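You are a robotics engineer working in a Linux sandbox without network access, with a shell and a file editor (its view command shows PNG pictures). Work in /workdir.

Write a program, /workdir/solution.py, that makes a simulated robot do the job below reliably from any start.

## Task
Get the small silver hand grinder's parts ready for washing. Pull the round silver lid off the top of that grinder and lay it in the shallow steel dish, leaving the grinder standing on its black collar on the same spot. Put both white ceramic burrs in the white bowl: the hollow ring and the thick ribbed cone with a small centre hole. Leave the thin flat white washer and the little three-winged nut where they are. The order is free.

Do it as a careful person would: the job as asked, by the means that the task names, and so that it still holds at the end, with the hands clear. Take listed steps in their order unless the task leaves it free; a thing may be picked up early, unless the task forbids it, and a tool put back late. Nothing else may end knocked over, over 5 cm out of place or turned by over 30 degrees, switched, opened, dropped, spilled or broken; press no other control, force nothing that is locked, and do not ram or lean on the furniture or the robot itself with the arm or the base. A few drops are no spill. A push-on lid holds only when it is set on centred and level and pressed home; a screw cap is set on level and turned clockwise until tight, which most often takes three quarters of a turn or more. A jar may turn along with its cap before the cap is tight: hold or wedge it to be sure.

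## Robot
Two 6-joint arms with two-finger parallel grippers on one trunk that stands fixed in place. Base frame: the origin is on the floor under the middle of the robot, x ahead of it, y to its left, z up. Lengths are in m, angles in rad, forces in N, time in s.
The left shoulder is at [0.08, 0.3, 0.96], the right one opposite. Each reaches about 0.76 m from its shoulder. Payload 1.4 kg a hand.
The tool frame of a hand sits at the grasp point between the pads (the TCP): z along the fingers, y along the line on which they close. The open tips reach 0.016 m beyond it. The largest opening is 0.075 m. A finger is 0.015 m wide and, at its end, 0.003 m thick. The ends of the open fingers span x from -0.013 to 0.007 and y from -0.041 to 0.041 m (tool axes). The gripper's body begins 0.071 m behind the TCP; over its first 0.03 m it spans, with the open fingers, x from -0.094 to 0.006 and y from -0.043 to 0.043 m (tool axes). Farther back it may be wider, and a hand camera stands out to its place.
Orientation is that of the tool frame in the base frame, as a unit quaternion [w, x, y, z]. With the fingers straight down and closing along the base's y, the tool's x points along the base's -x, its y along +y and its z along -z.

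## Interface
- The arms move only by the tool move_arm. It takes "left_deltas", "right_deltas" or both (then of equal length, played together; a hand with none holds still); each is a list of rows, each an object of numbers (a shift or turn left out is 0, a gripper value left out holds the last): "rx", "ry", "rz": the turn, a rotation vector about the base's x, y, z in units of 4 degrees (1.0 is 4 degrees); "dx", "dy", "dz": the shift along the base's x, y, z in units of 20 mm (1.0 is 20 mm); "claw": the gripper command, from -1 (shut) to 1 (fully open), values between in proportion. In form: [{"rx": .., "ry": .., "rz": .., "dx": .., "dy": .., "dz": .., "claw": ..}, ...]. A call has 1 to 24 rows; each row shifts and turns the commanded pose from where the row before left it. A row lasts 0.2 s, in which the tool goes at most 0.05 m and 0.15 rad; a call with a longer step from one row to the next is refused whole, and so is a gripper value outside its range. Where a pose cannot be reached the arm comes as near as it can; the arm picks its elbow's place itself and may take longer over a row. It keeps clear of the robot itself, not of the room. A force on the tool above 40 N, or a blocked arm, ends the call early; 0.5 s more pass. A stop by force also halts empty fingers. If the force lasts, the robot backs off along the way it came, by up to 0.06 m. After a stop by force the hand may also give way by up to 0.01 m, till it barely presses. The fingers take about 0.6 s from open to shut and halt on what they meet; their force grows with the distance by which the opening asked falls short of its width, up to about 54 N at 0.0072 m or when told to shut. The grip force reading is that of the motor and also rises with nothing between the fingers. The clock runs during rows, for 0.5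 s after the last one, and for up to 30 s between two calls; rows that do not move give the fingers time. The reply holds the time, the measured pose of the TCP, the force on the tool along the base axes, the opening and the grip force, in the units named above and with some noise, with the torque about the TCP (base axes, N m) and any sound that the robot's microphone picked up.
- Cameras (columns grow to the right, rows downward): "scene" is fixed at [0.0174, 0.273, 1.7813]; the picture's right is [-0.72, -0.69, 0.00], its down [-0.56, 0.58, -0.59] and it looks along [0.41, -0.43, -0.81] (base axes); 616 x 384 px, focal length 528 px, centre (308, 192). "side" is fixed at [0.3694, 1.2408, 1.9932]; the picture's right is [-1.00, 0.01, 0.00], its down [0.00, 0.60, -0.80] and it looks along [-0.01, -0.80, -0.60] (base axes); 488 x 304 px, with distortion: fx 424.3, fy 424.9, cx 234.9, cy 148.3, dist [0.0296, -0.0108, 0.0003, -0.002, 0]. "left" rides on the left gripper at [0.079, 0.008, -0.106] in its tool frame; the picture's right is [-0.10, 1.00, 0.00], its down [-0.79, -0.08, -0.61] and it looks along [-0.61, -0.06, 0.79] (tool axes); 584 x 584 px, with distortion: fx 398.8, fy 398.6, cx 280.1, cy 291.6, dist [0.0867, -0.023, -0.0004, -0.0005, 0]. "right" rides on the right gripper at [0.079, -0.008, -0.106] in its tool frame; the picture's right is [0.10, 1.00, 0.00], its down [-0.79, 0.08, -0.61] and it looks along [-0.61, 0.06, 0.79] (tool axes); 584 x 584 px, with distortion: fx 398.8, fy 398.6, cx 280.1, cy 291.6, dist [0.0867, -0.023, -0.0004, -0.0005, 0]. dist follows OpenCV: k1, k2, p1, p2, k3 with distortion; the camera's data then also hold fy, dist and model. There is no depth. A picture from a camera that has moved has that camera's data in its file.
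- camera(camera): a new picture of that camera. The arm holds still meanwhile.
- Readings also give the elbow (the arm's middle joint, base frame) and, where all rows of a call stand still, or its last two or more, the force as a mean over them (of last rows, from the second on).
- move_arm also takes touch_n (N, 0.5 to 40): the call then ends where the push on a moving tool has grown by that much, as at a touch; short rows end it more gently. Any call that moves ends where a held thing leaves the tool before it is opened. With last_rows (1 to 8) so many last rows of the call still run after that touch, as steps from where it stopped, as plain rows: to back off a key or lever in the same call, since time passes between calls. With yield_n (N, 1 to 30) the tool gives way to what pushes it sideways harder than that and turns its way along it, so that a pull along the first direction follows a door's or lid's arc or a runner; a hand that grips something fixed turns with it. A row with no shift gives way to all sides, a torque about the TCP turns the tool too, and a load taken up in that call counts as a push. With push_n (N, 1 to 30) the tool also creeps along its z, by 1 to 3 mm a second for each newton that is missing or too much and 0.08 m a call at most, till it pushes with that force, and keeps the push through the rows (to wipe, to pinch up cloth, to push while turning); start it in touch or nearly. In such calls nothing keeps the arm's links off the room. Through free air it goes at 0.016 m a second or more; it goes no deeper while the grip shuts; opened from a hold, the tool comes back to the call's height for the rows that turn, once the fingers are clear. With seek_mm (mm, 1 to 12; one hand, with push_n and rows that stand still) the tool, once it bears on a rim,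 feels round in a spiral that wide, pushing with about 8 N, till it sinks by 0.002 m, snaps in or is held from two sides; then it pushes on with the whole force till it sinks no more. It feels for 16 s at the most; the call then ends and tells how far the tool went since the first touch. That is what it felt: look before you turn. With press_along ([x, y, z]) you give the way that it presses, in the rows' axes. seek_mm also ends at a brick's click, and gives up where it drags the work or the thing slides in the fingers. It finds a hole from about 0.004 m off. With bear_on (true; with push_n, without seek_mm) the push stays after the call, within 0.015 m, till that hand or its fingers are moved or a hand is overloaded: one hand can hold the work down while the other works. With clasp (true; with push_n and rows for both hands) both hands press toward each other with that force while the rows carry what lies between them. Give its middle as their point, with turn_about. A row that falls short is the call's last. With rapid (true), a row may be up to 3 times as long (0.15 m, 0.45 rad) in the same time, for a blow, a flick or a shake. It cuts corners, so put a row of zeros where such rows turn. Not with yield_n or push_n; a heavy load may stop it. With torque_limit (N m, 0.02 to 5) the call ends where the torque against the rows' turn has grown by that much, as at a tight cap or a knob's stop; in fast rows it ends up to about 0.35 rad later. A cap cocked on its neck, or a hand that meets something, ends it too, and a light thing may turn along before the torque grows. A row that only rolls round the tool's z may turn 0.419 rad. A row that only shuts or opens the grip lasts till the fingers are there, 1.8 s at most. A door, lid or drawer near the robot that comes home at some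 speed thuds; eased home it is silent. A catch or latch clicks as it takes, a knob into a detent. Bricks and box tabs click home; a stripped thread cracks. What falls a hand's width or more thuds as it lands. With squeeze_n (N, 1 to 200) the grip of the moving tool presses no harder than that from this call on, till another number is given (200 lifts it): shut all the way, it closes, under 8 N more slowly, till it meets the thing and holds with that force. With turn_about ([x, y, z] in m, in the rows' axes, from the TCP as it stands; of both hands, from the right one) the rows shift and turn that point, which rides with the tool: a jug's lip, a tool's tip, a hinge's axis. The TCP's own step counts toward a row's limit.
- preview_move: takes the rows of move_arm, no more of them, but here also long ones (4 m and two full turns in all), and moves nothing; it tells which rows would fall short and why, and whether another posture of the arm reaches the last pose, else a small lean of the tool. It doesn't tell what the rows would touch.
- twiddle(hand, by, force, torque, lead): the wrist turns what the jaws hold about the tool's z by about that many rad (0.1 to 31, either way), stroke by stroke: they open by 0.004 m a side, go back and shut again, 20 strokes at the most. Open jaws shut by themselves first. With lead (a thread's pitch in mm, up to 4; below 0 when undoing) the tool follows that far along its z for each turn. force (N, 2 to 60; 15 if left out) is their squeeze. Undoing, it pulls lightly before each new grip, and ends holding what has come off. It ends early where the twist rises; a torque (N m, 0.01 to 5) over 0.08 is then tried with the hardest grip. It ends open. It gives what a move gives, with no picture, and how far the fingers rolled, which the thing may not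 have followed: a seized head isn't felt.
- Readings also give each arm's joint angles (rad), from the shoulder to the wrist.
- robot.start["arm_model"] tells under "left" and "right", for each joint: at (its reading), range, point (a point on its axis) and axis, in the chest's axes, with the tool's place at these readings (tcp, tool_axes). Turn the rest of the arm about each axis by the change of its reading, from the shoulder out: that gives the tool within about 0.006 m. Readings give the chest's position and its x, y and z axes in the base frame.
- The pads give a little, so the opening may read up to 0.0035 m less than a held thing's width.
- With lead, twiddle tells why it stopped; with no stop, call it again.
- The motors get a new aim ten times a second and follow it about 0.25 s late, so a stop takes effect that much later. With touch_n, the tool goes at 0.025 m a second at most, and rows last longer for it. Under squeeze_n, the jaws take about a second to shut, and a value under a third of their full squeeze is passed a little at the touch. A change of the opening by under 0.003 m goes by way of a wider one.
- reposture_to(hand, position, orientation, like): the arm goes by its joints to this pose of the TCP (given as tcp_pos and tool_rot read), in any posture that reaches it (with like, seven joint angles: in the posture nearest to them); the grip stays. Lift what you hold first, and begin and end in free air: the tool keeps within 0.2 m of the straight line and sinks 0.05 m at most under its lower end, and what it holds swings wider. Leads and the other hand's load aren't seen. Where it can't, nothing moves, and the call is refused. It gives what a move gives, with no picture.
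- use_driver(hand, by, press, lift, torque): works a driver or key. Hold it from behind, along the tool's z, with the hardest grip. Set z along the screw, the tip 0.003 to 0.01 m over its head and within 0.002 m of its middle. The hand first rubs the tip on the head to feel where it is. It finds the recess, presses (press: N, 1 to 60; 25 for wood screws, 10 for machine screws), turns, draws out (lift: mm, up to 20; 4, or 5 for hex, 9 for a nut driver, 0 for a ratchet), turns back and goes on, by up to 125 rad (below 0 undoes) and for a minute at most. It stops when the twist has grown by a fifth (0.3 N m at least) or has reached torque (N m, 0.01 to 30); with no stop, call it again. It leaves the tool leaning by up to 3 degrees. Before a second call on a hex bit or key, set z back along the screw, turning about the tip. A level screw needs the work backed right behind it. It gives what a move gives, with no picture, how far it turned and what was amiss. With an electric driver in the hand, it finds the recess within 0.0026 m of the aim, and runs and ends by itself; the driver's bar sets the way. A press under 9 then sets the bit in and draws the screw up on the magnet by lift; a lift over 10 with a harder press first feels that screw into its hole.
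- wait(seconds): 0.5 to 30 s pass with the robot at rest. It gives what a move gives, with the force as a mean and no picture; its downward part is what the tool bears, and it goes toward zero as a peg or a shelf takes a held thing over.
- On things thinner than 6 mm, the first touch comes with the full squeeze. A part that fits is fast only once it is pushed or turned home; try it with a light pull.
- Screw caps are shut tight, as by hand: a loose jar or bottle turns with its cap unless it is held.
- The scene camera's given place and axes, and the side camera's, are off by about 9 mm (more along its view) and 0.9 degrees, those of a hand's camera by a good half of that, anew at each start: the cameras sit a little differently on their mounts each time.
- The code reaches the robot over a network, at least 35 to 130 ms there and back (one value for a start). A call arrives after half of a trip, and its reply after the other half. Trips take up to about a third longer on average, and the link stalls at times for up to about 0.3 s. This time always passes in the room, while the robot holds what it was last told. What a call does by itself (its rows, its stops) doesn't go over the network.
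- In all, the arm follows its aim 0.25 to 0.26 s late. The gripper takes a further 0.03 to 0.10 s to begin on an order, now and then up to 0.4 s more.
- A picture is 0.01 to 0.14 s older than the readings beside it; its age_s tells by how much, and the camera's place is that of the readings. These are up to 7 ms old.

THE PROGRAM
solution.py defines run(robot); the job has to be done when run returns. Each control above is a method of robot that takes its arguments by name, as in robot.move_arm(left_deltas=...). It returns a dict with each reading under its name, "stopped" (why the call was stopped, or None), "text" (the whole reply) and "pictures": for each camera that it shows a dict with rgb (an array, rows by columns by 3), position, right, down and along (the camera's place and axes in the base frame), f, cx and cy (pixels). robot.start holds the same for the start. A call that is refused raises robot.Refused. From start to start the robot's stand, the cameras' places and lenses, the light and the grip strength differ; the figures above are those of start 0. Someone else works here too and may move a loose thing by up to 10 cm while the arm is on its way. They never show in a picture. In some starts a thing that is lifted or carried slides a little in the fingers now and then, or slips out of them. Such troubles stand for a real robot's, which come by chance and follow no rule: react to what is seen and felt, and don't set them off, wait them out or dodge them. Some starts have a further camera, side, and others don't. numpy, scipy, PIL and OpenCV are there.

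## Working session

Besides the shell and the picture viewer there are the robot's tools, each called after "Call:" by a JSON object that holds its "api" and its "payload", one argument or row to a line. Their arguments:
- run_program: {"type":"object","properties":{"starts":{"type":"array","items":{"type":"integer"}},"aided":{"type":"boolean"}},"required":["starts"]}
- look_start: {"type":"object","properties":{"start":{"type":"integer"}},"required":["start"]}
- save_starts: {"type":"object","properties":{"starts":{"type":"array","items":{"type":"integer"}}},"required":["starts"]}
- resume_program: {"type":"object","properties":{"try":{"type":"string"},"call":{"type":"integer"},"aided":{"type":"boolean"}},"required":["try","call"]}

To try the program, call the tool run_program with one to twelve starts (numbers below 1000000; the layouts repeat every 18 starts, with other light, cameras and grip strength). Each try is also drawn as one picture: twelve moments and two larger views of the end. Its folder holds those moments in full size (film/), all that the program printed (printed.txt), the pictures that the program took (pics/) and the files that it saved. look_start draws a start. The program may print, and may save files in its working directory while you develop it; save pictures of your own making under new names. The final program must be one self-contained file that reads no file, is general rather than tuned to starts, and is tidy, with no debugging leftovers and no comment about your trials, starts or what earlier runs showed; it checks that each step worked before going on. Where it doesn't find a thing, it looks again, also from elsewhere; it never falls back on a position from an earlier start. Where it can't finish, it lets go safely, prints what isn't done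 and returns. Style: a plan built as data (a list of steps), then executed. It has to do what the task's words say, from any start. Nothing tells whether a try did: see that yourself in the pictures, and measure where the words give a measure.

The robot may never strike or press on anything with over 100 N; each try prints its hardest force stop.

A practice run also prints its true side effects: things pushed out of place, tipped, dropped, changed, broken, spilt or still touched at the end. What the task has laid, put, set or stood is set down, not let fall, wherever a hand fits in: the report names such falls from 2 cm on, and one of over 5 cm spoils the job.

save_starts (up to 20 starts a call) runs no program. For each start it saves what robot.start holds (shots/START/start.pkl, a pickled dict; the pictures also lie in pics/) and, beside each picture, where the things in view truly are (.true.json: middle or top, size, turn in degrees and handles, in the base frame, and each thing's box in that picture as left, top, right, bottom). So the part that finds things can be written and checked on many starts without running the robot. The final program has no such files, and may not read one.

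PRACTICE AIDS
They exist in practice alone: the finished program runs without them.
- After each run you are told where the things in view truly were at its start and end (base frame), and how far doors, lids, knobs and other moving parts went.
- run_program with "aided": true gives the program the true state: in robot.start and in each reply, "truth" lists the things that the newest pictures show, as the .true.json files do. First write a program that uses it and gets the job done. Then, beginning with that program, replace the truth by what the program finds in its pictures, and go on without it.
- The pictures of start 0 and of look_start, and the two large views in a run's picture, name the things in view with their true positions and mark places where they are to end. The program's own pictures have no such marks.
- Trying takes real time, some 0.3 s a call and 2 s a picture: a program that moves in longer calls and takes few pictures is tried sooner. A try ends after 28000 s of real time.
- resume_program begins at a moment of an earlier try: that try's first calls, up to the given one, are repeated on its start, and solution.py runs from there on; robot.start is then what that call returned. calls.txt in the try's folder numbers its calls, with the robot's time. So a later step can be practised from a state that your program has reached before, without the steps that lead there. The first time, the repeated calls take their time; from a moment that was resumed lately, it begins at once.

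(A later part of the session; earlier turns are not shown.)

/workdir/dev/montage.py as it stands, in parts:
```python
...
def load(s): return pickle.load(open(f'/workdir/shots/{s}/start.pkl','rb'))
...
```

View /workdir/dev/z.png

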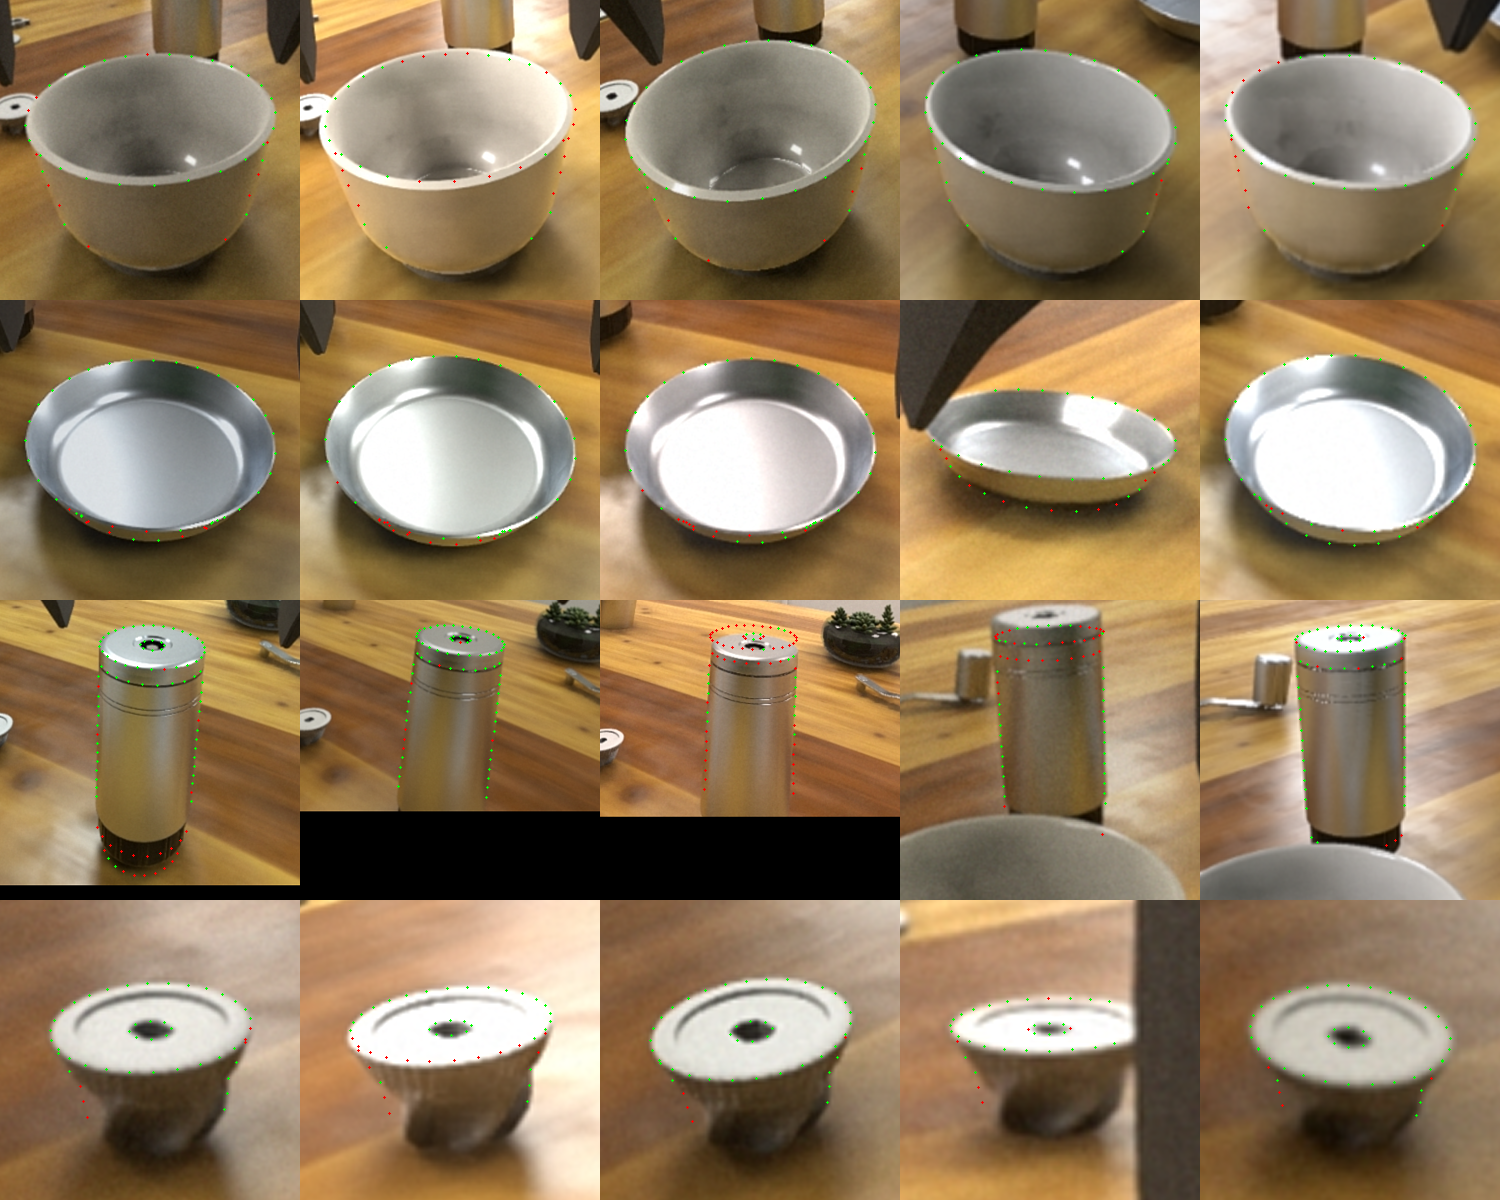

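```bash
cd /workdir; ls; ls dev runs; cat dev/p1_vision.py
```

```text
dev
pics
runs
shots
solution.py
start0
dev:
base.py
data.py
fingerfit.py
fits.pkl
kin.py
m0.png
m1.png
m2.png
montage.py
mounts.pkl
objfit.py
p1_vision.py
poses.pkl
refit.py
sheet.py
t1.py
t1.txt
t2.py
tri.py
vis0.py
z.png

runs:
002_start9
003_start0
003_start1
003_start10
003_start11
003_start13
003_start2
003_start3
003_start4
003_start5
003_start6
003_start7
003_start8
import cv2
import numpy as np
from scipy.ndimage import map_coordinates
from scipy.spatial.transform import Rotation

MM = 1e-3
DEG = np.pi / 180
UP = np.array([0.0, 0.0, 1.0])
TABLE = 0.90            # nominal height; every picture measures the hand's own height above it


def turn(vector):
    return cv2.Rodrigues(np.asarray(vector, float))[0]


def angle(matrix):
    return Rotation.from_matrix(matrix).as_rotvec()


def unit(vectors):
    return vectors / (np.linalg.norm(vectors, axis=-1, keepdims=True) + 1e-12)


def cross(a, b):
    return np.stack([a[..., i] * b[..., j] - a[..., j] * b[..., i] for i, j in ((1, 2), (2, 0), (0, 1))], -1)


def robust_fit(residuals, x, mean, sigma, rounds):
    """Gauss-Newton with Cauchy weights and a Gaussian prior; residuals() takes a batch of parameter rows.
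    Gives the fit and the information that the data hold about it."""
    for _ in range(rounds):
        batch = residuals(x + 1e-6 * np.eye(len(x) + 1, len(x), -1))
        r, slopes = batch[0], (batch[1:] - batch[0]) / 1e-6
        weighted = slopes / (1 + r * r)
        info = weighted @ slopes.T
        x = x - np.linalg.solve(info + np.diag(sigma ** -2.0), weighted @ r + (x - mean) / sigma ** 2)
    return x, info


class Shape:
    """A round thing. All is given as (radius, height) in mm: its side profile, the circles that show from above,
    those that show on its side, a spot that is pale and a spot that is clearly darker than that one."""

    def __init__(self, profile, tops, bands, pale, dark=None, rough=0.0):
        self.profile = np.array(profile) * MM
        self.radius, self.height = self.profile.max(0)
        self.spots = np.array([pale, dark] if dark else [pale]) * MM
        r, z = self.profile.T

        def slope(height):
            return (np.interp(height + MM, z, r) - np.interp(height - MM, z, r)) / (2 * MM)

        parts = []
        for radius, height in np.reshape(tops, (-1, 2)) * MM:
            on_wall = radius > np.interp(height, z, r) - 1.5 * MM
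            ways = np.linspace(0, 2 * np.pi, 28 if radius > 0.008 else 8, endpoint=False)
            parts.append([(radius, height, 0, way, 0, 1, on_wall, 0) for way in ways])
        for radius, height in np.reshape(bands, (-1, 2)) * MM:
            parts.append([(radius, height, slope(height), way, 0, 0, 1, 0) for way in np.linspace(-1.15, 1.15, 10)])
        heights = np.linspace(0.25, 0.85, int(np.clip(5 * self.height / self.radius, 4, 14))) * self.height
        for side in (-1, 1):
            parts.append([(np.interp(h, z, r), h, slope(h), 0, side, 0, 1, rough * MM) for h in heights])
        self.samples = np.vstack(parts).astype(np.float32).T
        self.part = np.repeat(np.eye(len(parts), dtype=np.float32), [len(part) for part in parts], 0)

    @staticmethod
    def frame(foot, axis):
        """The camera's height over the foot, its distance from the axis, and the level ways to and across it."""
        rise = -(foot * axis).sum(-1, keepdims=True)
        level = -foot - rise * axis
        away = np.linalg.norm(level, axis=-1, keepdims=True) + 1e-6
        return rise, away, level / away, cross(axis, level / away)

    def outline(self, foot, axis):
        """Edge points, their tangents and whether they show, for things at foot (camera axes)."""
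        r, z, slope, way, side, on_top, on_wall, _ = self.samples
        rise, away, ahead, across = self.frame(foot, axis)
        ahead, across, axis = ahead[..., None, :], across[..., None, :], axis[..., None, :]
        limit = (r + slope * (rise - z)) / away
        cos = np.where(side != 0, np.clip(limit, -1, 1), np.cos(way))
        sin = np.where(side != 0, side * np.sqrt(1 - cos * cos), np.sin(way))
        radial = cos[..., None] * ahead + sin[..., None] * across
        points = foot[..., None, :] + r[:, None] * radial + z[:, None] * axis
        tangents = np.where(side[:, None] != 0, axis + slope[:, None] * radial,
                            cos[..., None] * across - sin[..., None] * ahead)
        from_above = (on_top > 0) & (rise - z > np.where(on_wall > 0, 0, 0.2) * away)
        shows = np.where(side != 0, np.abs(limit) < 0.95, from_above | ((on_wall > 0) & (cos > limit + 0.05)))
        return points, tangents, shows

    def solid(self, foot, axis):
        """Points all over the thing's side."""
        ahead, across = self.frame(foot, axis)[2:]
        ways = np.linspace(0, 2 * np.pi, 24, endpoint=False)[:, None]
        return np.vstack([foot + r * (np.cos(ways) * ahead + np.sin(ways) * across) + z * axis for r, z in self.profile])

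    def merit(self, hits, shows, in_sight):
        """Geometric mean over the outline's parts, so that every part has to be there."""
        count = shows @ self.part
        hidden = 0.25 * (shows & ~in_sight)
        found = (hits * (shows & in_sight) + 0.35 * hidden) @ self.part / (((shows & in_sight) + hidden) @ self.part + 1e-6)
        weight = np.sqrt(count)
        return np.exp((weight * np.log(found + 0.2)).sum(-1) / (weight.sum(-1) + 1e-6)) - 0.2


SHAPES = {
    'bowl': Shape([(22, 0), (33, 11), (39, 21), (43.3, 34), (46, 47), (47.8, 58.5)], [(47.8, 58)], [], (0, 57)),
    'grinder': Shape([(20, 0), (23.4, 17), (23.4, 106.6)], [(23, 106.1), (5.8, 105.7)],
                     [(19.5, 0), (23.5, 16.9), (23.3, 99.1)], (14, 106.6), (21.5, 9)),
    'dish': Shape([(36, 0), (50, 22.5)], [(50, 22.4)], [(36, 0.3)], (0, 20)),
    'cup': Shape([(23.4, 0), (23.4, 52)], [(23.4, 52)], [(23.1, 0.9)], (0, 52)),
    'ring': Shape([(19, 0), (19, 14.5)], [(18.9, 14.3), (14.6, 14.6)], [(18.9, 0)], (16.8, 14.5), (0, 14.5)),
    'cone': Shape([(8, 0), (10.5, 7), (13.8, 14), (13.8, 16)], [(13.8, 15.3), (3.1, 14.7)], [], (8, 15.5), (10, 7), 1.0),
    'washer': Shape([(12.5, 0), (12.5, 3.4)], [(12, 3), (4, 3.1)], [(12.5, 0.4)], (8, 3.4)),
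}


class View:
    """One picture: its lens, its edges and the part that the fingers hide."""

    def __init__(self, picture):
        self.rgb = picture['rgb']
        self.focal = np.array([picture['f'], picture.get('fy', picture['f'])], np.float32)
        self.centre = np.array([picture['cx'], picture['cy']], np.float32) - 0.5
        self.dist = [float(k) for k in picture.get('dist', (0, 0, 0, 0, 0))]
        self.place = np.array(picture['position'], float)
        self.axes = Rotation.from_matrix(np.c_[picture['right'], picture['down'], picture['along']]).as_matrix()
        image = cv2.GaussianBlur(self.rgb.astype(np.float32), (0, 0), 0.8)
        self.light = image.mean(2)
        warmth = image[..., 0] - image[..., 2]
        self.pale = ((warmth < 0.5 * self.light + 5) & (self.light > 30)).astype(np.uint8)
        level = (cv2.GaussianBlur(self.light, (0, 0), 5) + 25)[..., None]
        gx, gy = (cv2.Sobel(np.dstack([self.light, warmth]), -1, *d, scale=1 / 8) / level for d in ((1, 0), (0, 1)))
        self.tensor = np.stack([(gx * gx).sum(2), (gx * gy).sum(2), (gy * gy).sum(2)])
        self.free = np.pad(np.ones(np.subtract(self.light.shape, 6), np.uint8), 3)
        self.spreads = {}

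    def pixels(self, points):
        k1, k2, p1, p2 = self.dist[:4]
        depth = np.maximum(points[..., 2], 0.005)
        x, y = points[..., 0] / depth, points[..., 1] / depth
        r2 = np.minimum(x * x + y * y, 2)
        gain = 1 + k1 * r2 + k2 * r2 * r2 + 2 * (p1 * y + p2 * x)
        return np.stack([x * gain + p2 * r2, y * gain + p1 * r2], -1) * self.focal + self.centre

    def index(self, uv):
        rows, columns = self.free.shape
        return (np.clip(uv[..., 1] + 0.5, 0, rows - 1).astype(np.intp),
                np.clip(uv[..., 0] + 0.5, 0, columns - 1).astype(np.intp))

    def hide(self, points, margin=3):
        hull = cv2.convexHull(np.clip(self.pixels(points), -9999, 9999).astype(np.int32))
        cv2.fillConvexPoly(self.free, hull, 0)
        cv2.polylines(self.free, [hull], True, 0, 2 * margin)

    @staticmethod
    def contrast(tensor, nx, ny):
        """How much stronger the picture changes along a normal than across it."""
        along = tensor[0] * nx * nx + 2 * tensor[1] * nx * ny + tensor[2] * ny * ny
        return np.sqrt(np.maximum(along, 0)) - np.sqrt(np.maximum(tensor[0] + tensor[2] - along, 0))

    def rough_edges(self, points, tangents, slack):
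        """Edge strength, 0 to 1, within slack pixels of each model edge, and whether that place is in sight."""
        if 0 not in self.spreads:
            self.spreads[0] = [(np.clip(self.contrast(self.tensor, float(np.cos(a)), float(np.sin(a))) / 0.04, 0, 1)
                                * 255).astype(np.uint8) for a in np.arange(8) * np.pi / 8]
        if -slack not in self.spreads:
            disc = cv2.getStructuringElement(cv2.MORPH_ELLIPSE, (2 * slack + 1,) * 2)
            self.spreads[-slack] = np.stack([cv2.blur(cv2.dilate(m, disc), (slack | 1,) * 2) for m in self.spreads[0]])
        normals = cross(points, tangents)
        way = np.rint(np.arctan2(normals[..., 1], normals[..., 0]) * (8 / np.pi)).astype(np.intp) % 8
        at = self.index(self.pixels(points))
        return self.spreads[-slack][(way, *at)] / np.float32(255), self.free[at] > 0

    def snap(self, points, tangents, reach):
        """The nearest clear edge along each model edge's normal: its pixel, the normal and its clearness."""
        uv, normals = self.pixels(points), unit(cross(points, tangents)[:, :2])
        steps = np.arange(-np.max(reach), np.max(reach) + 0.01, 0.5)
        line = uv[:, None] + steps[:, None] * normals[:, None]
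        tensor = [map_coordinates(t, (line[..., 1], line[..., 0]), order=1) for t in self.tensor]
        edge = self.contrast(tensor, normals[:, :1], normals[:, 1:])
        peak = (edge[:, 1:-1] >= edge[:, :-2]) & (edge[:, 1:-1] > edge[:, 2:])
        merit = peak * np.minimum(edge[:, 1:-1], 0.12) * np.exp(-(steps[1:-1] / np.reshape(reach, (-1, 1))) ** 2)
        best, each = merit.argmax(1) + 1, np.arange(len(uv))
        before, top, after = (edge[each, best + k] for k in (-1, 0, 1))
        found = merit.max(1) > 0.004
        offset = found * (steps[best] + 0.25 * (before - after) / np.minimum(before - 2 * top + after, -1e-9))
        return uv + offset[:, None] * normals, normals, found * np.clip(top / 0.03, 0, 1)


class Sighting:
    """A shape fitted to a view: where its foot is and how its axis points, in the camera's axes."""

    def __init__(self, view, shape, foot, up, lean):
        self.view, self.shape, self.up = view, shape, up
        self.tilts = np.linalg.svd(up[None])[2][1:]
        x = np.r_[foot + up * shape.height / 2, 0, 0]
        mean, sigma = x.copy(), np.array([0.03, 0.03, 0.03, lean, lean])
        scale = view.focal[0] / np.linalg.norm(x[:3])
        self.size, rough = scale * shape.radius, scale * shape.samples[-1]

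        def misses(x):
            return ((view.pixels(shape.outline(*self.pose(x))[0]) - uv) * normals).sum(-1)

        for reach in 2 + self.size * np.array([0.16, 0.08, 0.03, 0.01]):
            points, tangents, self.shows = shape.outline(*self.pose(x))
            self.at = view.index(view.pixels(points))
            uv, normals, clear = view.snap(points, tangents, reach + rough)
            weight = self.in_sight() * clear / (0.3 * reach + rough)
            x, self.info = robust_fit(lambda x: misses(x) * weight, x, mean, sigma, 2)
        self.x, (self.foot, self.axis) = x, self.pose(x)
        self.hits = clear * np.exp(-(misses(x) / (0.8 + 0.012 * self.size + 1.5 * rough)) ** 2)
        spots = self.foot + shape.spots @ [shape.frame(self.foot, self.axis)[2], self.axis]
        self.spots = view.index(view.pixels(spots))

    def pose(self, x):
        axis = unit(self.up + x[..., 3:] @ self.tilts)
        return x[..., :3] - axis * self.shape.height / 2, axis

    def in_sight(self):
        return self.shows & (self.view.free[self.at] > 0)

    def score(self):
        """0 to 1: how well the edges and the shading that are still in sight bear the fit out."""
        view, in_sight = self.view, self.in_sight()
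        free, light = view.free[self.spots], view.light[self.spots]
        unshaded = len(light) > 1 and free.all() and light[1] > 0.8 * light[0]
        share = min(in_sight.sum() / (0.55 * self.shows.sum() + 1), 1)
        return share * self.shape.merit(self.hits, self.shows, in_sight) * (0.6 if unshaded else 1)


def search(view, shape, up, allowed, lean, count=4):
    """The best fits of a shape among the places (feet, camera axes) that allowed() accepts."""
    size = max(shape.radius, shape.height / 3.5)
    maybe = np.pad(view.pale | (1 - view.free), 60, constant_values=1)
    feet, scores = [], []
    for distance in np.geomspace(0.08, 1.0, 34):
        stride = max(int(view.focal[0] * size / distance / 5 + 0.5), 2)
        spots = np.argwhere(cv2.dilate(maybe, np.ones((stride,) * 2))[::stride, ::stride])[:, ::-1] * stride - 60
        spots = distance * unit(np.c_[(spots - view.centre) / view.focal, np.ones(len(spots))])
        tried = spots - shape.spots[0, 0] * shape.frame(spots, up)[2] - shape.spots[0, 1] * up
        tried = tried[allowed(tried)].astype(np.float32)
        for part in np.array_split(tried, len(tried) // 1000 + 1) if len(tried) else ():
            points, tangents, shows = shape.outline(part, up.astype(np.float32))
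            edge, free = view.rough_edges(points, tangents, int(2 ** np.clip(np.rint(np.log2(0.6 * stride)), 0, 4)))
            feet.append(part)
            scores.append(shape.merit(edge, shows, free))
    if not feet:
        return []
    feet, scores = np.vstack(feet).astype(float), np.concatenate(scores)
    ways, distances = unit(feet), np.linalg.norm(feet, axis=1)
    fits = []
    while len(fits) < count and scores.max() > 0.36:
        best = scores.argmax()
        fits.append(Sighting(view, shape, feet[best], up, lean))
        scores[(np.linalg.norm(ways - ways[best], axis=1) * distances < 0.5 * size)
               & (np.abs(np.log(distances / distances[best])) < 0.12)] = 0
    return sorted(fits, key=lambda fit: -fit.score())
```

```bash
cd /workdir; cat dev/base.py; cat dev/kin.py; cat dev/data.py; cat dev/fingerfit.py; cat solution.py
```

```text
import numpy as np, cv2, pickle, time, os
from scipy.spatial.transform import Rotation as Rot
def rod(a,t):
    K=np.array([[0,-a[2],a[1]],[a[2],0,-a[0]],[-a[1],a[0],0]])
    return np.eye(3)+np.sin(t)*K+(1-np.cos(t))*K@K
def tool(yaw,pitch,roll=0):
    D=np.diag([-1.,1,-1])
    return rod([0,0,1],np.radians(yaw))@rod([0,1,0],-np.radians(pitch))@D@rod([0,0,1],np.radians(roll))
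def qmat(q): return Rot.from_quat([q[1],q[2],q[3],q[0]]).as_matrix()
np.set_printoptions(precision=4,suppress=True,linewidth=200)
class H:
    def __init__(s,robot,name):
        s.r=robot;s.n=name;s.last=robot.start
        s.p=np.array(robot.start[name+'_tcp_pos']);s.R=qmat(robot.start[name+'_tool_rot'])
    def pose(s): return np.array(s.last[s.n+'_tcp_pos']),qmat(s.last[s.n+'_tool_rot'])
    def rows(s,p,R,step=0.03,claw=None):
        d=np.array(p)-s.p; w=Rot.from_matrix(R@s.R.T).as_rotvec()
        n=int(max(1,np.ceil(np.linalg.norm(d)/step),np.ceil(np.linalg.norm(w)/0.1)))
        row=dict(zip(('dx','dy','dz','rx','ry','rz'),map(float,np.r_[d/n/0.02,w/n/np.radians(4)])))
        if claw is not None: row['claw']=claw
        s.p=np.array(p,float);s.R=R
        return [dict(row) for _ in range(n)]
    def send(s,rows,tag='',**kw):
        for i in range(0,len(rows),24):
            s.last=s.r.move_arm(**{s.n+'_deltas':rows[i:i+24]},**kw)
            if s.last['stopped']: break
        s.show(tag)
        return s.last
    def show(s,tag=''):
        p,R=s.pose();L=s.last
        print(tag,s.n,'t',L['time_s'],'p',p,'err',np.round((p-s.p)*1e3,1),np.round(np.degrees(Rot.from_matrix(R@s.R.T).as_rotvec()),1),'F',L[s.n+'_wrist_force'],'w',L[s.n+'_gripper_width'],L[s.n+'_gripper_force'],L['stopped'],list(L.get('pictures',{})))
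    def go(s,p,R=None,tag='',step=0.03,claw=None,**kw):
        return s.send(s.rows(p,s.R if R is None else R,step,claw),tag,**kw)
    def claw(s,c,**kw): return s.send([{'claw':c}],'claw',**kw)
import numpy as np, pickle
from scipy.spatial.transform import Rotation as Rot
from scipy.optimize import least_squares
def rod(a,t):
    K=np.array([[0,-a[2],a[1]],[a[2],0,-a[0]],[-a[1],a[0],0]])
    return np.eye(3)+np.sin(t)*K+(1-np.cos(t))*K@K
class Arm:
    def __init__(s,start,hand):
        m=start['arm_model'][hand]; s.idx=[0,1,3,4,5,6]
        s.at=np.array(m['at'])[s.idx]; s.rng=np.array(m['range'])[s.idx]
        c=np.array(start['chest position'])
        s.pt=np.array(m['point'])[s.idx]+c; s.ax=np.array(m['axis'])[s.idx]; s.ax/=np.linalg.norm(s.ax,axis=1)[:,None]
        s.tcp=np.array(m['tcp'])+c; s.R=np.array(m['tool_axes']).T
    def fk(s,q,full=False):
        R=np.eye(3);t=np.zeros(3);P=[];A=[]
        for p,a,d in zip(s.pt,s.ax,q-s.at):
            P.append(R@p+t);A.append(R@a)
            Q=rod(a,d); t=R@(p-Q@p)+t; R=R@Q
        if full: return R@s.tcp+t,R@s.R,np.array(P),np.array(A)
        return R@s.tcp+t,R@s.R
    def ik(s,p,R,q0=None):
        q=s.at.copy() if q0 is None else q0.copy()
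        for i in range(100):
            t,Q,P,A=s.fk(q,True)
            e=np.r_[p-t,0.2*Rot.from_matrix(R@Q.T).as_rotvec()]
            if np.linalg.norm(e)<1e-4: break
            J=np.vstack([np.cross(A,t-P).T,0.2*A.T])
            dq=np.linalg.solve(J.T@J+1e-4*np.eye(6),J.T@e)
            dq*=min(1,0.3/np.abs(dq).max())
            q=np.clip(q+dq,s.rng[:,0],s.rng[:,1])
        return q,np.linalg.norm(e)
def tool(yaw,pitch,roll=0):
    D=np.diag([-1.,1,-1])
    return rod([0,0,1],np.radians(yaw))@rod([0,1,0],-np.radians(pitch))@D@rod([0,0,1],np.radians(roll))
if __name__=='__main__':
    st=pickle.load(open('/workdir/shots/1/start.pkl','rb'))
    for hand,name,p in [('left','cone',(0.64,0.05,0.912)),('right','cone',(0.64,0.05,0.912)),('left','ring',(0.6,0.13,0.912)),('left','bowl',(0.53,0.03,0.92)),('right','bowl',(0.53,0.03,0.92)),('right','lid',(0.63,-0.07,1.003)),('right','lid+',(0.63,-0.07,1.04)),('left','lid',(0.63,-0.07,1.003)),('left','body',(0.63,-0.07,0.96)),('right','body',(0.63,-0.07,0.96)),('right','dish',(0.56,-0.19,0.915))]:
        A=Arm(st,hand)
        for dx in (0,-0.05,-0.1):
            out=[]
            for yaw in range(-90,91,15):
                ok=[pi for pi in range(0,95,5) if A.ik(np.array(p)+[dx,0,0],tool(yaw,pi))[1]<1e-3]
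                if ok: out.append(f'{yaw}:{min(ok)}')
            print(hand,name,dx,' '.join(out))
import sys; sys.path.insert(0,'/workdir/dev')
import pickle,glob,time
from p1_vision import *
np.set_printoptions(precision=4,suppress=True,linewidth=200)
from vis0 import MOUNT,logs
NAMES={'ring burr':'ring','cone burr':'cone','cupping bowl':'bowl','parts dish':'dish','small coffee grinder':'grinder','catch cup':'cup','click washer':'washer'}
def truths(r): return {v:np.r_[t['centre'][:2],0.9] for t in r['truth'] for k,v in NAMES.items() if t['name'].endswith(k)}
FH=np.array([[7,0,16],[-6,0,13],[-45,0,-35],[-60,0,-64],[7,0,-64],[7,3,16],[7,8,-15],[7,22,-48],[7,26,-64]])*1e-3
def dataset():
    mounts=pickle.load(open('/workdir/dev/mounts.pkl','rb'))
    for name,l in logs():
        for i,r in enumerate(l):
            h=list(r['pictures'])[0]
            if h=='scene' or r['tag']=='other' or i in (1,2,4,5): continue
            v=View(r['pictures'][h]);p0,R0=MOUNT[h];Rt=v.axes@R0.T;pt=v.place-Rt@p0
            mp,mR=mounts[name,h];mp=mp+[-0.0012,0,0.0015]
            for s in(1,-1): v.hide((FH*[1,s,1]+[0,s*0.0375,0]-mp)@mR)
            v.free[440:]=0
            yield dict(name=name,tag=r['tag'],h=h,v=v,pt=pt,Rt=Rt,mp=mp,mR=mR,T=truths(r),p=pt+Rt@mp,R=Rt@mR)
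def draw(v,fits,k=2):
    im=cv2.resize(v.rgb[...,::-1],None,fx=k,fy=k)
    for f in fits:
        P,T,sh=f.shape.outline(f.foot,f.axis)
        for u,w,s in zip(v.pixels(P),f.hits,f.in_sight()):
            if s: cv2.circle(im,tuple(np.round((u+.5)*k-.5).astype(int)),2,(0,255,0) if w>.5 else (0,0,255),-1)
    return im
from vis0 import *
V=np.array([[6.2,0.3,15],[-3.5,0,13],[-30,0,-35],[6.5,2.6,14.5],[6,8.5,-12],[7,22,-48],[7.5,4,-55]])*1e-3
SEG=[(0,1,4),(1,2,14),(3,4,8),(4,5,10)]
def pts(V,w):
    P=[];T=[]
    for s in (1,-1):
        W=V*[1,s,1]+[0,s*w/2,0]
        for a,b,n in SEG:
            u=np.linspace(0.15,0.85,n)[:,None];P.append(W[a]+u*(W[b]-W[a]));T.append(np.tile((W[b]-W[a])/np.linalg.norm(W[b]-W[a]),(n,1)))
    return np.vstack(P),np.vstack(T)
def cam(h,x): p,R=MOUNT[h]; return p+x[:3],R@rv(x[3:])
def proj(v,h,x,V,w):
    p,R=cam(h,x);P,T=pts(V,w);a=v.px((P-p)@R);return a,normals(a,v.px((P+1e-4*T-p)@R))
data=[]
for name,l in logs():
    for h,k in (('left',0),('right',3)):
        data.append((name,h,[(View(l[k+i]['pictures'][h]),w) for i,w in enumerate((0.075,0.0378))]))
X=[]
for name,h,vs in data:
    best=(-1,None);g=np.arange(-0.014,0.0141,0.001)
    G=np.stack(np.meshgrid(g,g,g),-1).reshape(-1,3);sc=0
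    for v,w in vs:
        p,R=MOUNT[h];P,T=pts(V,w);a,n=proj(v,h,np.zeros(6),V,w)
        sc=sc+np.clip(v.strength(v.px((P[None]-p-G[:,None])@R),n[None]),0,0.06).mean(1)
    X.append(np.r_[G[sc.argmax()],0,0,0])
X=np.array(X);V0=V.copy()
for it,wd in enumerate((8,6,4,3,2,2)):
    obs=[]
    for (name,h,vs),x in zip(data,X):
        o=[]
        for v,w in vs:
            a,n=proj(v,h,x,V,w);off,wt=v.snap(a,n,wd);o.append((a+off[:,None]*n,n,wt))
        obs.append(o)
    def res(z):
        Vv=z[:V.size].reshape(-1,3);Xx=z[V.size:].reshape(-1,6);r=[]
        for (name,h,vs),x,o in zip(data,Xx,obs):
            for (v,w),(q,n,wt) in zip(vs,o): 
                a,n2=proj(v,h,x,Vv,w);r.append(((a-q)*n2).sum(1)*wt/0.3)
        return np.r_[np.concatenate(r),(Xx/[.004,.004,.004,.008,.008,.008]).ravel(),((Vv-V0)/0.003).ravel()]
    s=least_squares(res,np.r_[V.ravel(),X.ravel()],loss='soft_l1',x_scale=1e-3,max_nfev=6)
    V=s.x[:V.size].reshape(-1,3);X=s.x[V.size:].reshape(-1,6);print(it,np.median(np.abs(s.fun))*0.3,np.mean(np.abs(s.fun)<3))
print(V*1e3)
for (name,h,vs),x in zip(data,X): print(name,h,np.round(x[:3]*1e3,1),np.round(np.degrees(x[3:]),2))
pickle.dump({(n,h):cam(h,x) for (n,h,_),x in zip(data,X)},open('mounts.pkl','wb'))
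ims=[]
for (name,h,vs),x in list(zip(data,X))[:4]:
    v,w=vs[1];im=cv2.resize((255*(v.rgb/255)**0.6).astype(np.uint8)[...,::-1],None,fx=2,fy=2);a,n=proj(v,h,x,V,w)
    for u in a: cv2.circle(im,tuple(np.round((u+.5)*2-.5).astype(int)),1,(0,0,255),-1)
    ims.append(im[420:900,240:940])
cv2.imwrite('z.png',np.vstack([np.hstack(ims[:2]),np.hstack(ims[2:])]))
import numpy as np, cv2, pickle, time, os
from scipy.spatial.transform import Rotation as Rot
def rod(a,t):
    K=np.array([[0,-a[2],a[1]],[a[2],0,-a[0]],[-a[1],a[0],0]])
    return np.eye(3)+np.sin(t)*K+(1-np.cos(t))*K@K
def tool(yaw,pitch,roll=0):
    D=np.diag([-1.,1,-1])
    return rod([0,0,1],np.radians(yaw))@rod([0,1,0],-np.radians(pitch))@D@rod([0,0,1],np.radians(roll))
def qmat(q): return Rot.from_quat([q[1],q[2],q[3],q[0]]).as_matrix()
np.set_printoptions(precision=4,suppress=True,linewidth=200)
class H:
    def __init__(s,robot,name):
        s.r=robot;s.n=name;s.last=robot.start
        s.p=np.array(robot.start[name+'_tcp_pos']);s.R=qmat(robot.start[name+'_tool_rot'])
    def pose(s): return np.array(s.last[s.n+'_tcp_pos']),qmat(s.last[s.n+'_tool_rot'])
    def rows(s,p,R,step=0.03,claw=None):
        d=np.array(p)-s.p; w=Rot.from_matrix(R@s.R.T).as_rotvec()
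        n=int(max(1,np.ceil(np.linalg.norm(d)/step),np.ceil(np.linalg.norm(w)/0.1)))
        row=dict(zip(('dx','dy','dz','rx','ry','rz'),map(float,np.r_[d/n/0.02,w/n/np.radians(4)])))
        if claw is not None: row['claw']=claw
        s.p=np.array(p,float);s.R=R
        return [dict(row) for _ in range(n)]
    def send(s,rows,tag='',**kw):
        for i in range(0,len(rows),24):
            s.last=s.r.move_arm(**{s.n+'_deltas':rows[i:i+24]},**kw)
            if s.last['stopped']: break
        s.show(tag)
        return s.last
    def show(s,tag=''):
        p,R=s.pose();L=s.last
        if tag or L['stopped']: print(tag,s.n,'t',L['time_s'],'p',p,'err',np.round((p-s.p)*1e3,1),np.round(np.degrees(Rot.from_matrix(R@s.R.T).as_rotvec()),1),'F',L[s.n+'_wrist_force'],'w',L[s.n+'_gripper_width'],L[s.n+'_gripper_force'],L['stopped'],list(L.get('pictures',{})))
    def go(s,p,R=None,tag='',step=0.03,claw=None,**kw):
        return s.send(s.rows(p,s.R if R is None else R,step,claw),tag,**kw)
    def claw(s,c,**kw): return s.send([{'claw':c}],'',**kw)
def run(robot):
    L,Rt=H(robot,'left'),H(robot,'right')
    T={t['name']:t for t in robot.start['truth']}
    log=[]
    def pic(c,tag):
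        r=robot.camera(camera=c); r['tag']=tag; log.append(r)
        for t in r['truth']:
            if t['name'] in T and np.abs(np.array(T[t['name']]['centre'])-t['centre']).max()>0.002: print('MOVED',r['time_s'],t['name'],T[t['name']]['centre'],t['centre'],t['yaw'])
            T[t['name']]=t
        return r
    def P(n):
        t=[v for k,v in T.items() if k.endswith(n)][0]
        return np.array([*t['centre'][:2],t['foot_top_z'][1]])
    def lean(p,h):
        d=p[:2]-[0.06,0.3 if h is L else -0.3]; r=np.linalg.norm(d)
        return np.degrees(np.arctan2(d[1],d[0])), np.clip(8+(r-0.45)*210+(p[2]-0.91)*130,15,68)
    def near(h,n,back,up,tag,dy=0):
        p=P(n); yaw,pitch=lean(p+[0,0,0.02],h); yaw+=dy
        q=p+[-back*np.cos(np.radians(yaw)),-back*np.sin(np.radians(yaw)),up]
        h.go([h.p[0],h.p[1],max(h.p[2],1.07)]); h.go([q[0],q[1],max(q[2],1.07)],tool(yaw,pitch)); h.go(q); pic(h.n,tag)
    for h in (L,Rt):
        h.go([h.p[0],h.p[1],1.05],tool(0,10),tag='up')
    SL=([0.36,0.22,1.12],tool(-35,28));SR=([0.36,-0.24,1.12],tool(25,28))
    L.go(*SL);Rt.go(*SR)
    for h in (L,Rt):
        for c in (1,0,-0.8):
            h.claw(c); pic(h.n,'survey')
        h.claw(1)
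    pic('scene','survey')
    near(L,'ring burr',0.05,0.10,'ring_far');near(L,'ring burr',0.015,0.04,'ring')
    near(L,'cone burr',0.015,0.06,'cone',-8);near(L,'bowl',0.02,0.07,'bowl')
    near(L,'grinder lid',0.07,0.06,'lid');pic('right','other')
    L.go(*SL)
    near(Rt,'dish',0.03,0.08,'dish');near(Rt,'grinder lid',0.03,0.045,'lid');pic('left','other')
    Rt.go(*SR);pic('scene','end')
    pickle.dump(log,open('log.pkl','wb'))
```

View /workdir/start0/pics/000_scene.png

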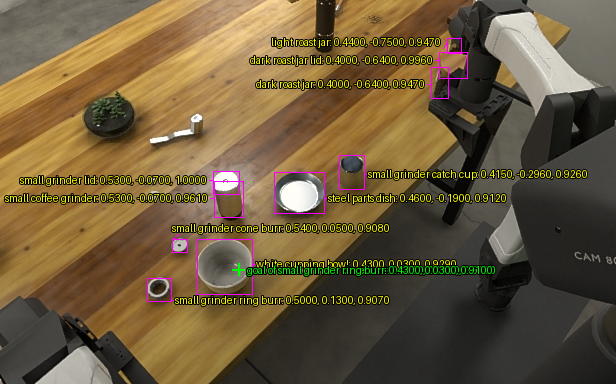

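```bash
cd /workdir; cat dev/sheet.py dev/vis0.py dev/t1.py; ls runs/003_start1 runs/003_start1/pics | head -40; python3 - <<'E'
import pickle
l=pickle.load(open('runs/003_start1/log.pkl','rb'))
for t in l[6]['truth']: print(t)
E
```

```text
import sys,cv2,numpy as np,glob,os
def sheet(files,out,cols=3,w=500,rot=True):
    ims=[]
    for f in files:
        i=cv2.imread(f) if isinstance(f,str) else f
        if rot and i.shape[0]==i.shape[1]: i=np.ascontiguousarray(i[::-1,::-1])
        h=int(i.shape[0]*w/i.shape[1]); i=cv2.resize(i,(w,h),interpolation=cv2.INTER_AREA if w<i.shape[1] else cv2.INTER_CUBIC)
        if isinstance(f,str): cv2.putText(i,os.path.basename(f),(4,14),0,0.5,(0,255,255),1)
        ims.append(i)
    rows=[]
    for k in range(0,len(ims),cols):
        r=ims[k:k+cols];H=max(i.shape[0] for i in r)
        r=[np.pad(i,((0,H-i.shape[0]),(0,0),(0,0))) for i in r]
        r=np.hstack(r); rows.append(np.pad(r,((0,0),(0,cols*w-r.shape[1]),(0,0))))
    cv2.imwrite(out,np.vstack(rows))
if __name__=='__main__':
    d=sys.argv[1]; cols=int(sys.argv[2]); w=int(sys.argv[3])
    fs=[f for n in sys.argv[4:] for f in sorted(glob.glob(f'/workdir/runs/{d}*/pics/{n}*.png'))]
    sheet(fs,'/workdir/dev/z.png',cols,w)
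import sys; sys.path.insert(0,'/workdir/dev')
from base import *
import glob
from scipy.optimize import least_squares
from scipy.ndimage import map_coordinates
def rv(v): return Rot.from_rotvec(v).as_matrix()
MOUNT={}
for h,s in (('left',1),('right',-1)):
    al=np.array([-0.609,-0.060*s,0.791]);al/=np.linalg.norm(al);ri=np.array([-0.098*s,0.995,0]);ri-=al*(al@ri);ri/=np.linalg.norm(ri)
    MOUNT[h]=(np.array([0.079,0.008*s,-0.106]),np.c_[ri,np.cross(al,ri),al])
class View:
    def __init__(s,pic):
        s.rgb=pic['rgb'];s.p=np.array(pic['position'],float);s.R=Rot.from_matrix(np.c_[pic['right'],pic['down'],pic['along']]).as_matrix()
        s.f=np.array([pic['f'],pic.get('fy',pic['f'])]);s.c=np.array([pic['cx'],pic['cy']])-0.5;s.dist=np.array(pic.get('dist',np.zeros(5)),float)
        im=cv2.GaussianBlur(s.rgb.astype(np.float32),(0,0),0.8)
        Y=im.mean(2);ch=np.dstack([Y,im[...,0]-im[...,2]])
        n=(cv2.GaussianBlur(Y,(0,0),5)+25)[...,None]
        gx=cv2.Sobel(ch,-1,1,0,scale=1/8)/n;gy=cv2.Sobel(ch,-1,0,1,scale=1/8)/n
        s.J=np.dstack([(gx*gx).sum(2),(gx*gy).sum(2),(gy*gy).sum(2)])
    def px(s,P):
        xy=P[...,:2]/np.maximum(P[...,2:],1e-3); r2=np.minimum((xy**2).sum(-1,keepdims=True),2)
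        k1,k2,p1,p2,_=s.dist;x,y=xy[...,:1],xy[...,1:]
        xy=xy*(1+k1*r2+k2*r2*r2)+np.concatenate([2*p1*x*y+p2*(r2+2*x*x),p1*(r2+2*y*y)+2*p2*x*y],-1)
        return xy*s.f+s.c
    def strength(s,uv,n):
        sh=uv.shape[:-1]
        J=np.stack([map_coordinates(s.J[...,k],[uv[...,1].ravel(),uv[...,0].ravel()],order=1) for k in range(3)],-1).reshape(*sh,3)
        a=J[...,0]*n[...,0]**2+2*J[...,1]*n[...,0]*n[...,1]+J[...,2]*n[...,1]**2
        return np.sqrt(np.maximum(a,0))-np.sqrt(np.maximum(J[...,0]+J[...,2]-a,0))
    def snap(s,uv,n,w):
        t=np.arange(-w,w+.01,0.5); e=s.strength(uv[:,None]+t[:,None]*n[:,None],n[:,None])
        pk=(e[:,1:-1]>=e[:,:-2])&(e[:,1:-1]>e[:,2:])
        sc=np.where(pk,np.minimum(e[:,1:-1],0.12)*np.exp(-(t[1:-1]/w)**2),0)
        k=sc.argmax(1)+1;i=np.arange(len(k));a,b,c=e[i,k-1],e[i,k],e[i,k+1]
        off=t[k]+0.25*(a-c)/np.minimum(a-2*b+c,-1e-9)
        wt=np.clip(b/0.05,0,1)*(sc.max(1)>0.008)
        return np.where(wt>0,off,0),wt
def logs(pat='003'):
    for f in sorted(glob.glob(f'/workdir/runs/{pat}*/log.pkl')):
        yield f.split('/')[-2],pickle.load(open(f,'rb'))
def normals(a,b):
    t=b-a;t/=np.linalg.norm(t,axis=-1,keepdims=True)+1e-12;return np.stack([t[...,1],-t[...,0]],-1)
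from data import *
out=[]
for d in dataset():
    v=d['v'];t0=time.time();line=[];d['fits']={}
    for k,sh in SHAPES.items():
        def allowed(f):
            w=d['p']+f@d['R'].T;rg=np.linalg.norm(w[:,:2]-d['pt'][:2],axis=1)
            return (np.abs(w[:,2]-TABLE)<0.015+0.11*rg)&(w[:,0]<0.85)&(w[:,0]>0.3)&(np.abs(w[:,1])<0.45)
        fits=search(v,sh,d['R'][2],allowed,4*DEG)
        good=[];bad=[]
        for f in fits:
            w=d['p']+d['R']@f.foot
            (good if k in d['T'] and np.linalg.norm(w-d['T'][k])<0.02+0.15*np.linalg.norm(w-d['pt']) else bad).append(f)
        if good: d['fits'][k]=good[0]
        line.append(f"{k} {good[0].score() if good else 0:.2f}/{bad[0].score() if bad else 0:.2f}")
    print(d['name'][9:],d['h'][0],d['tag'][:6].ljust(6),' '.join(line),round(time.time()-t0,1),flush=True)
    
    for f in d['fits'].values(): f.sc=f.score();f.ins=f.in_sight();f.view=None
    out.append({k:x for k,x in d.items() if k!='v'})
pickle.dump(out,open('fits.pkl','wb'))
runs/003_start1:
calls.txt
film
film.png
pics
printed.txt
solution.py

runs/003_start1/pics:
000_left.json
000_left.png
000_right.json
000_right.png
000_scene.json
000_scene.png
000_side.json
000_side.png
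007_left.json
007_left.png
009_left.json
009_left.png
011_left.json
011_left.png
015_right.json
015_right.png
017_right.json
017_right.png
019_right.json
019_right.png
022_scene.json
022_scene.png
026_left.json
026_left.png
031_left.json
031_left.pngTraceback (most recent call last):
  File "<stdin>", line 2, in <module>
FileNotFoundError: [Errno 2] No such file or directory: 'runs/003_start1/log.pkl'
```

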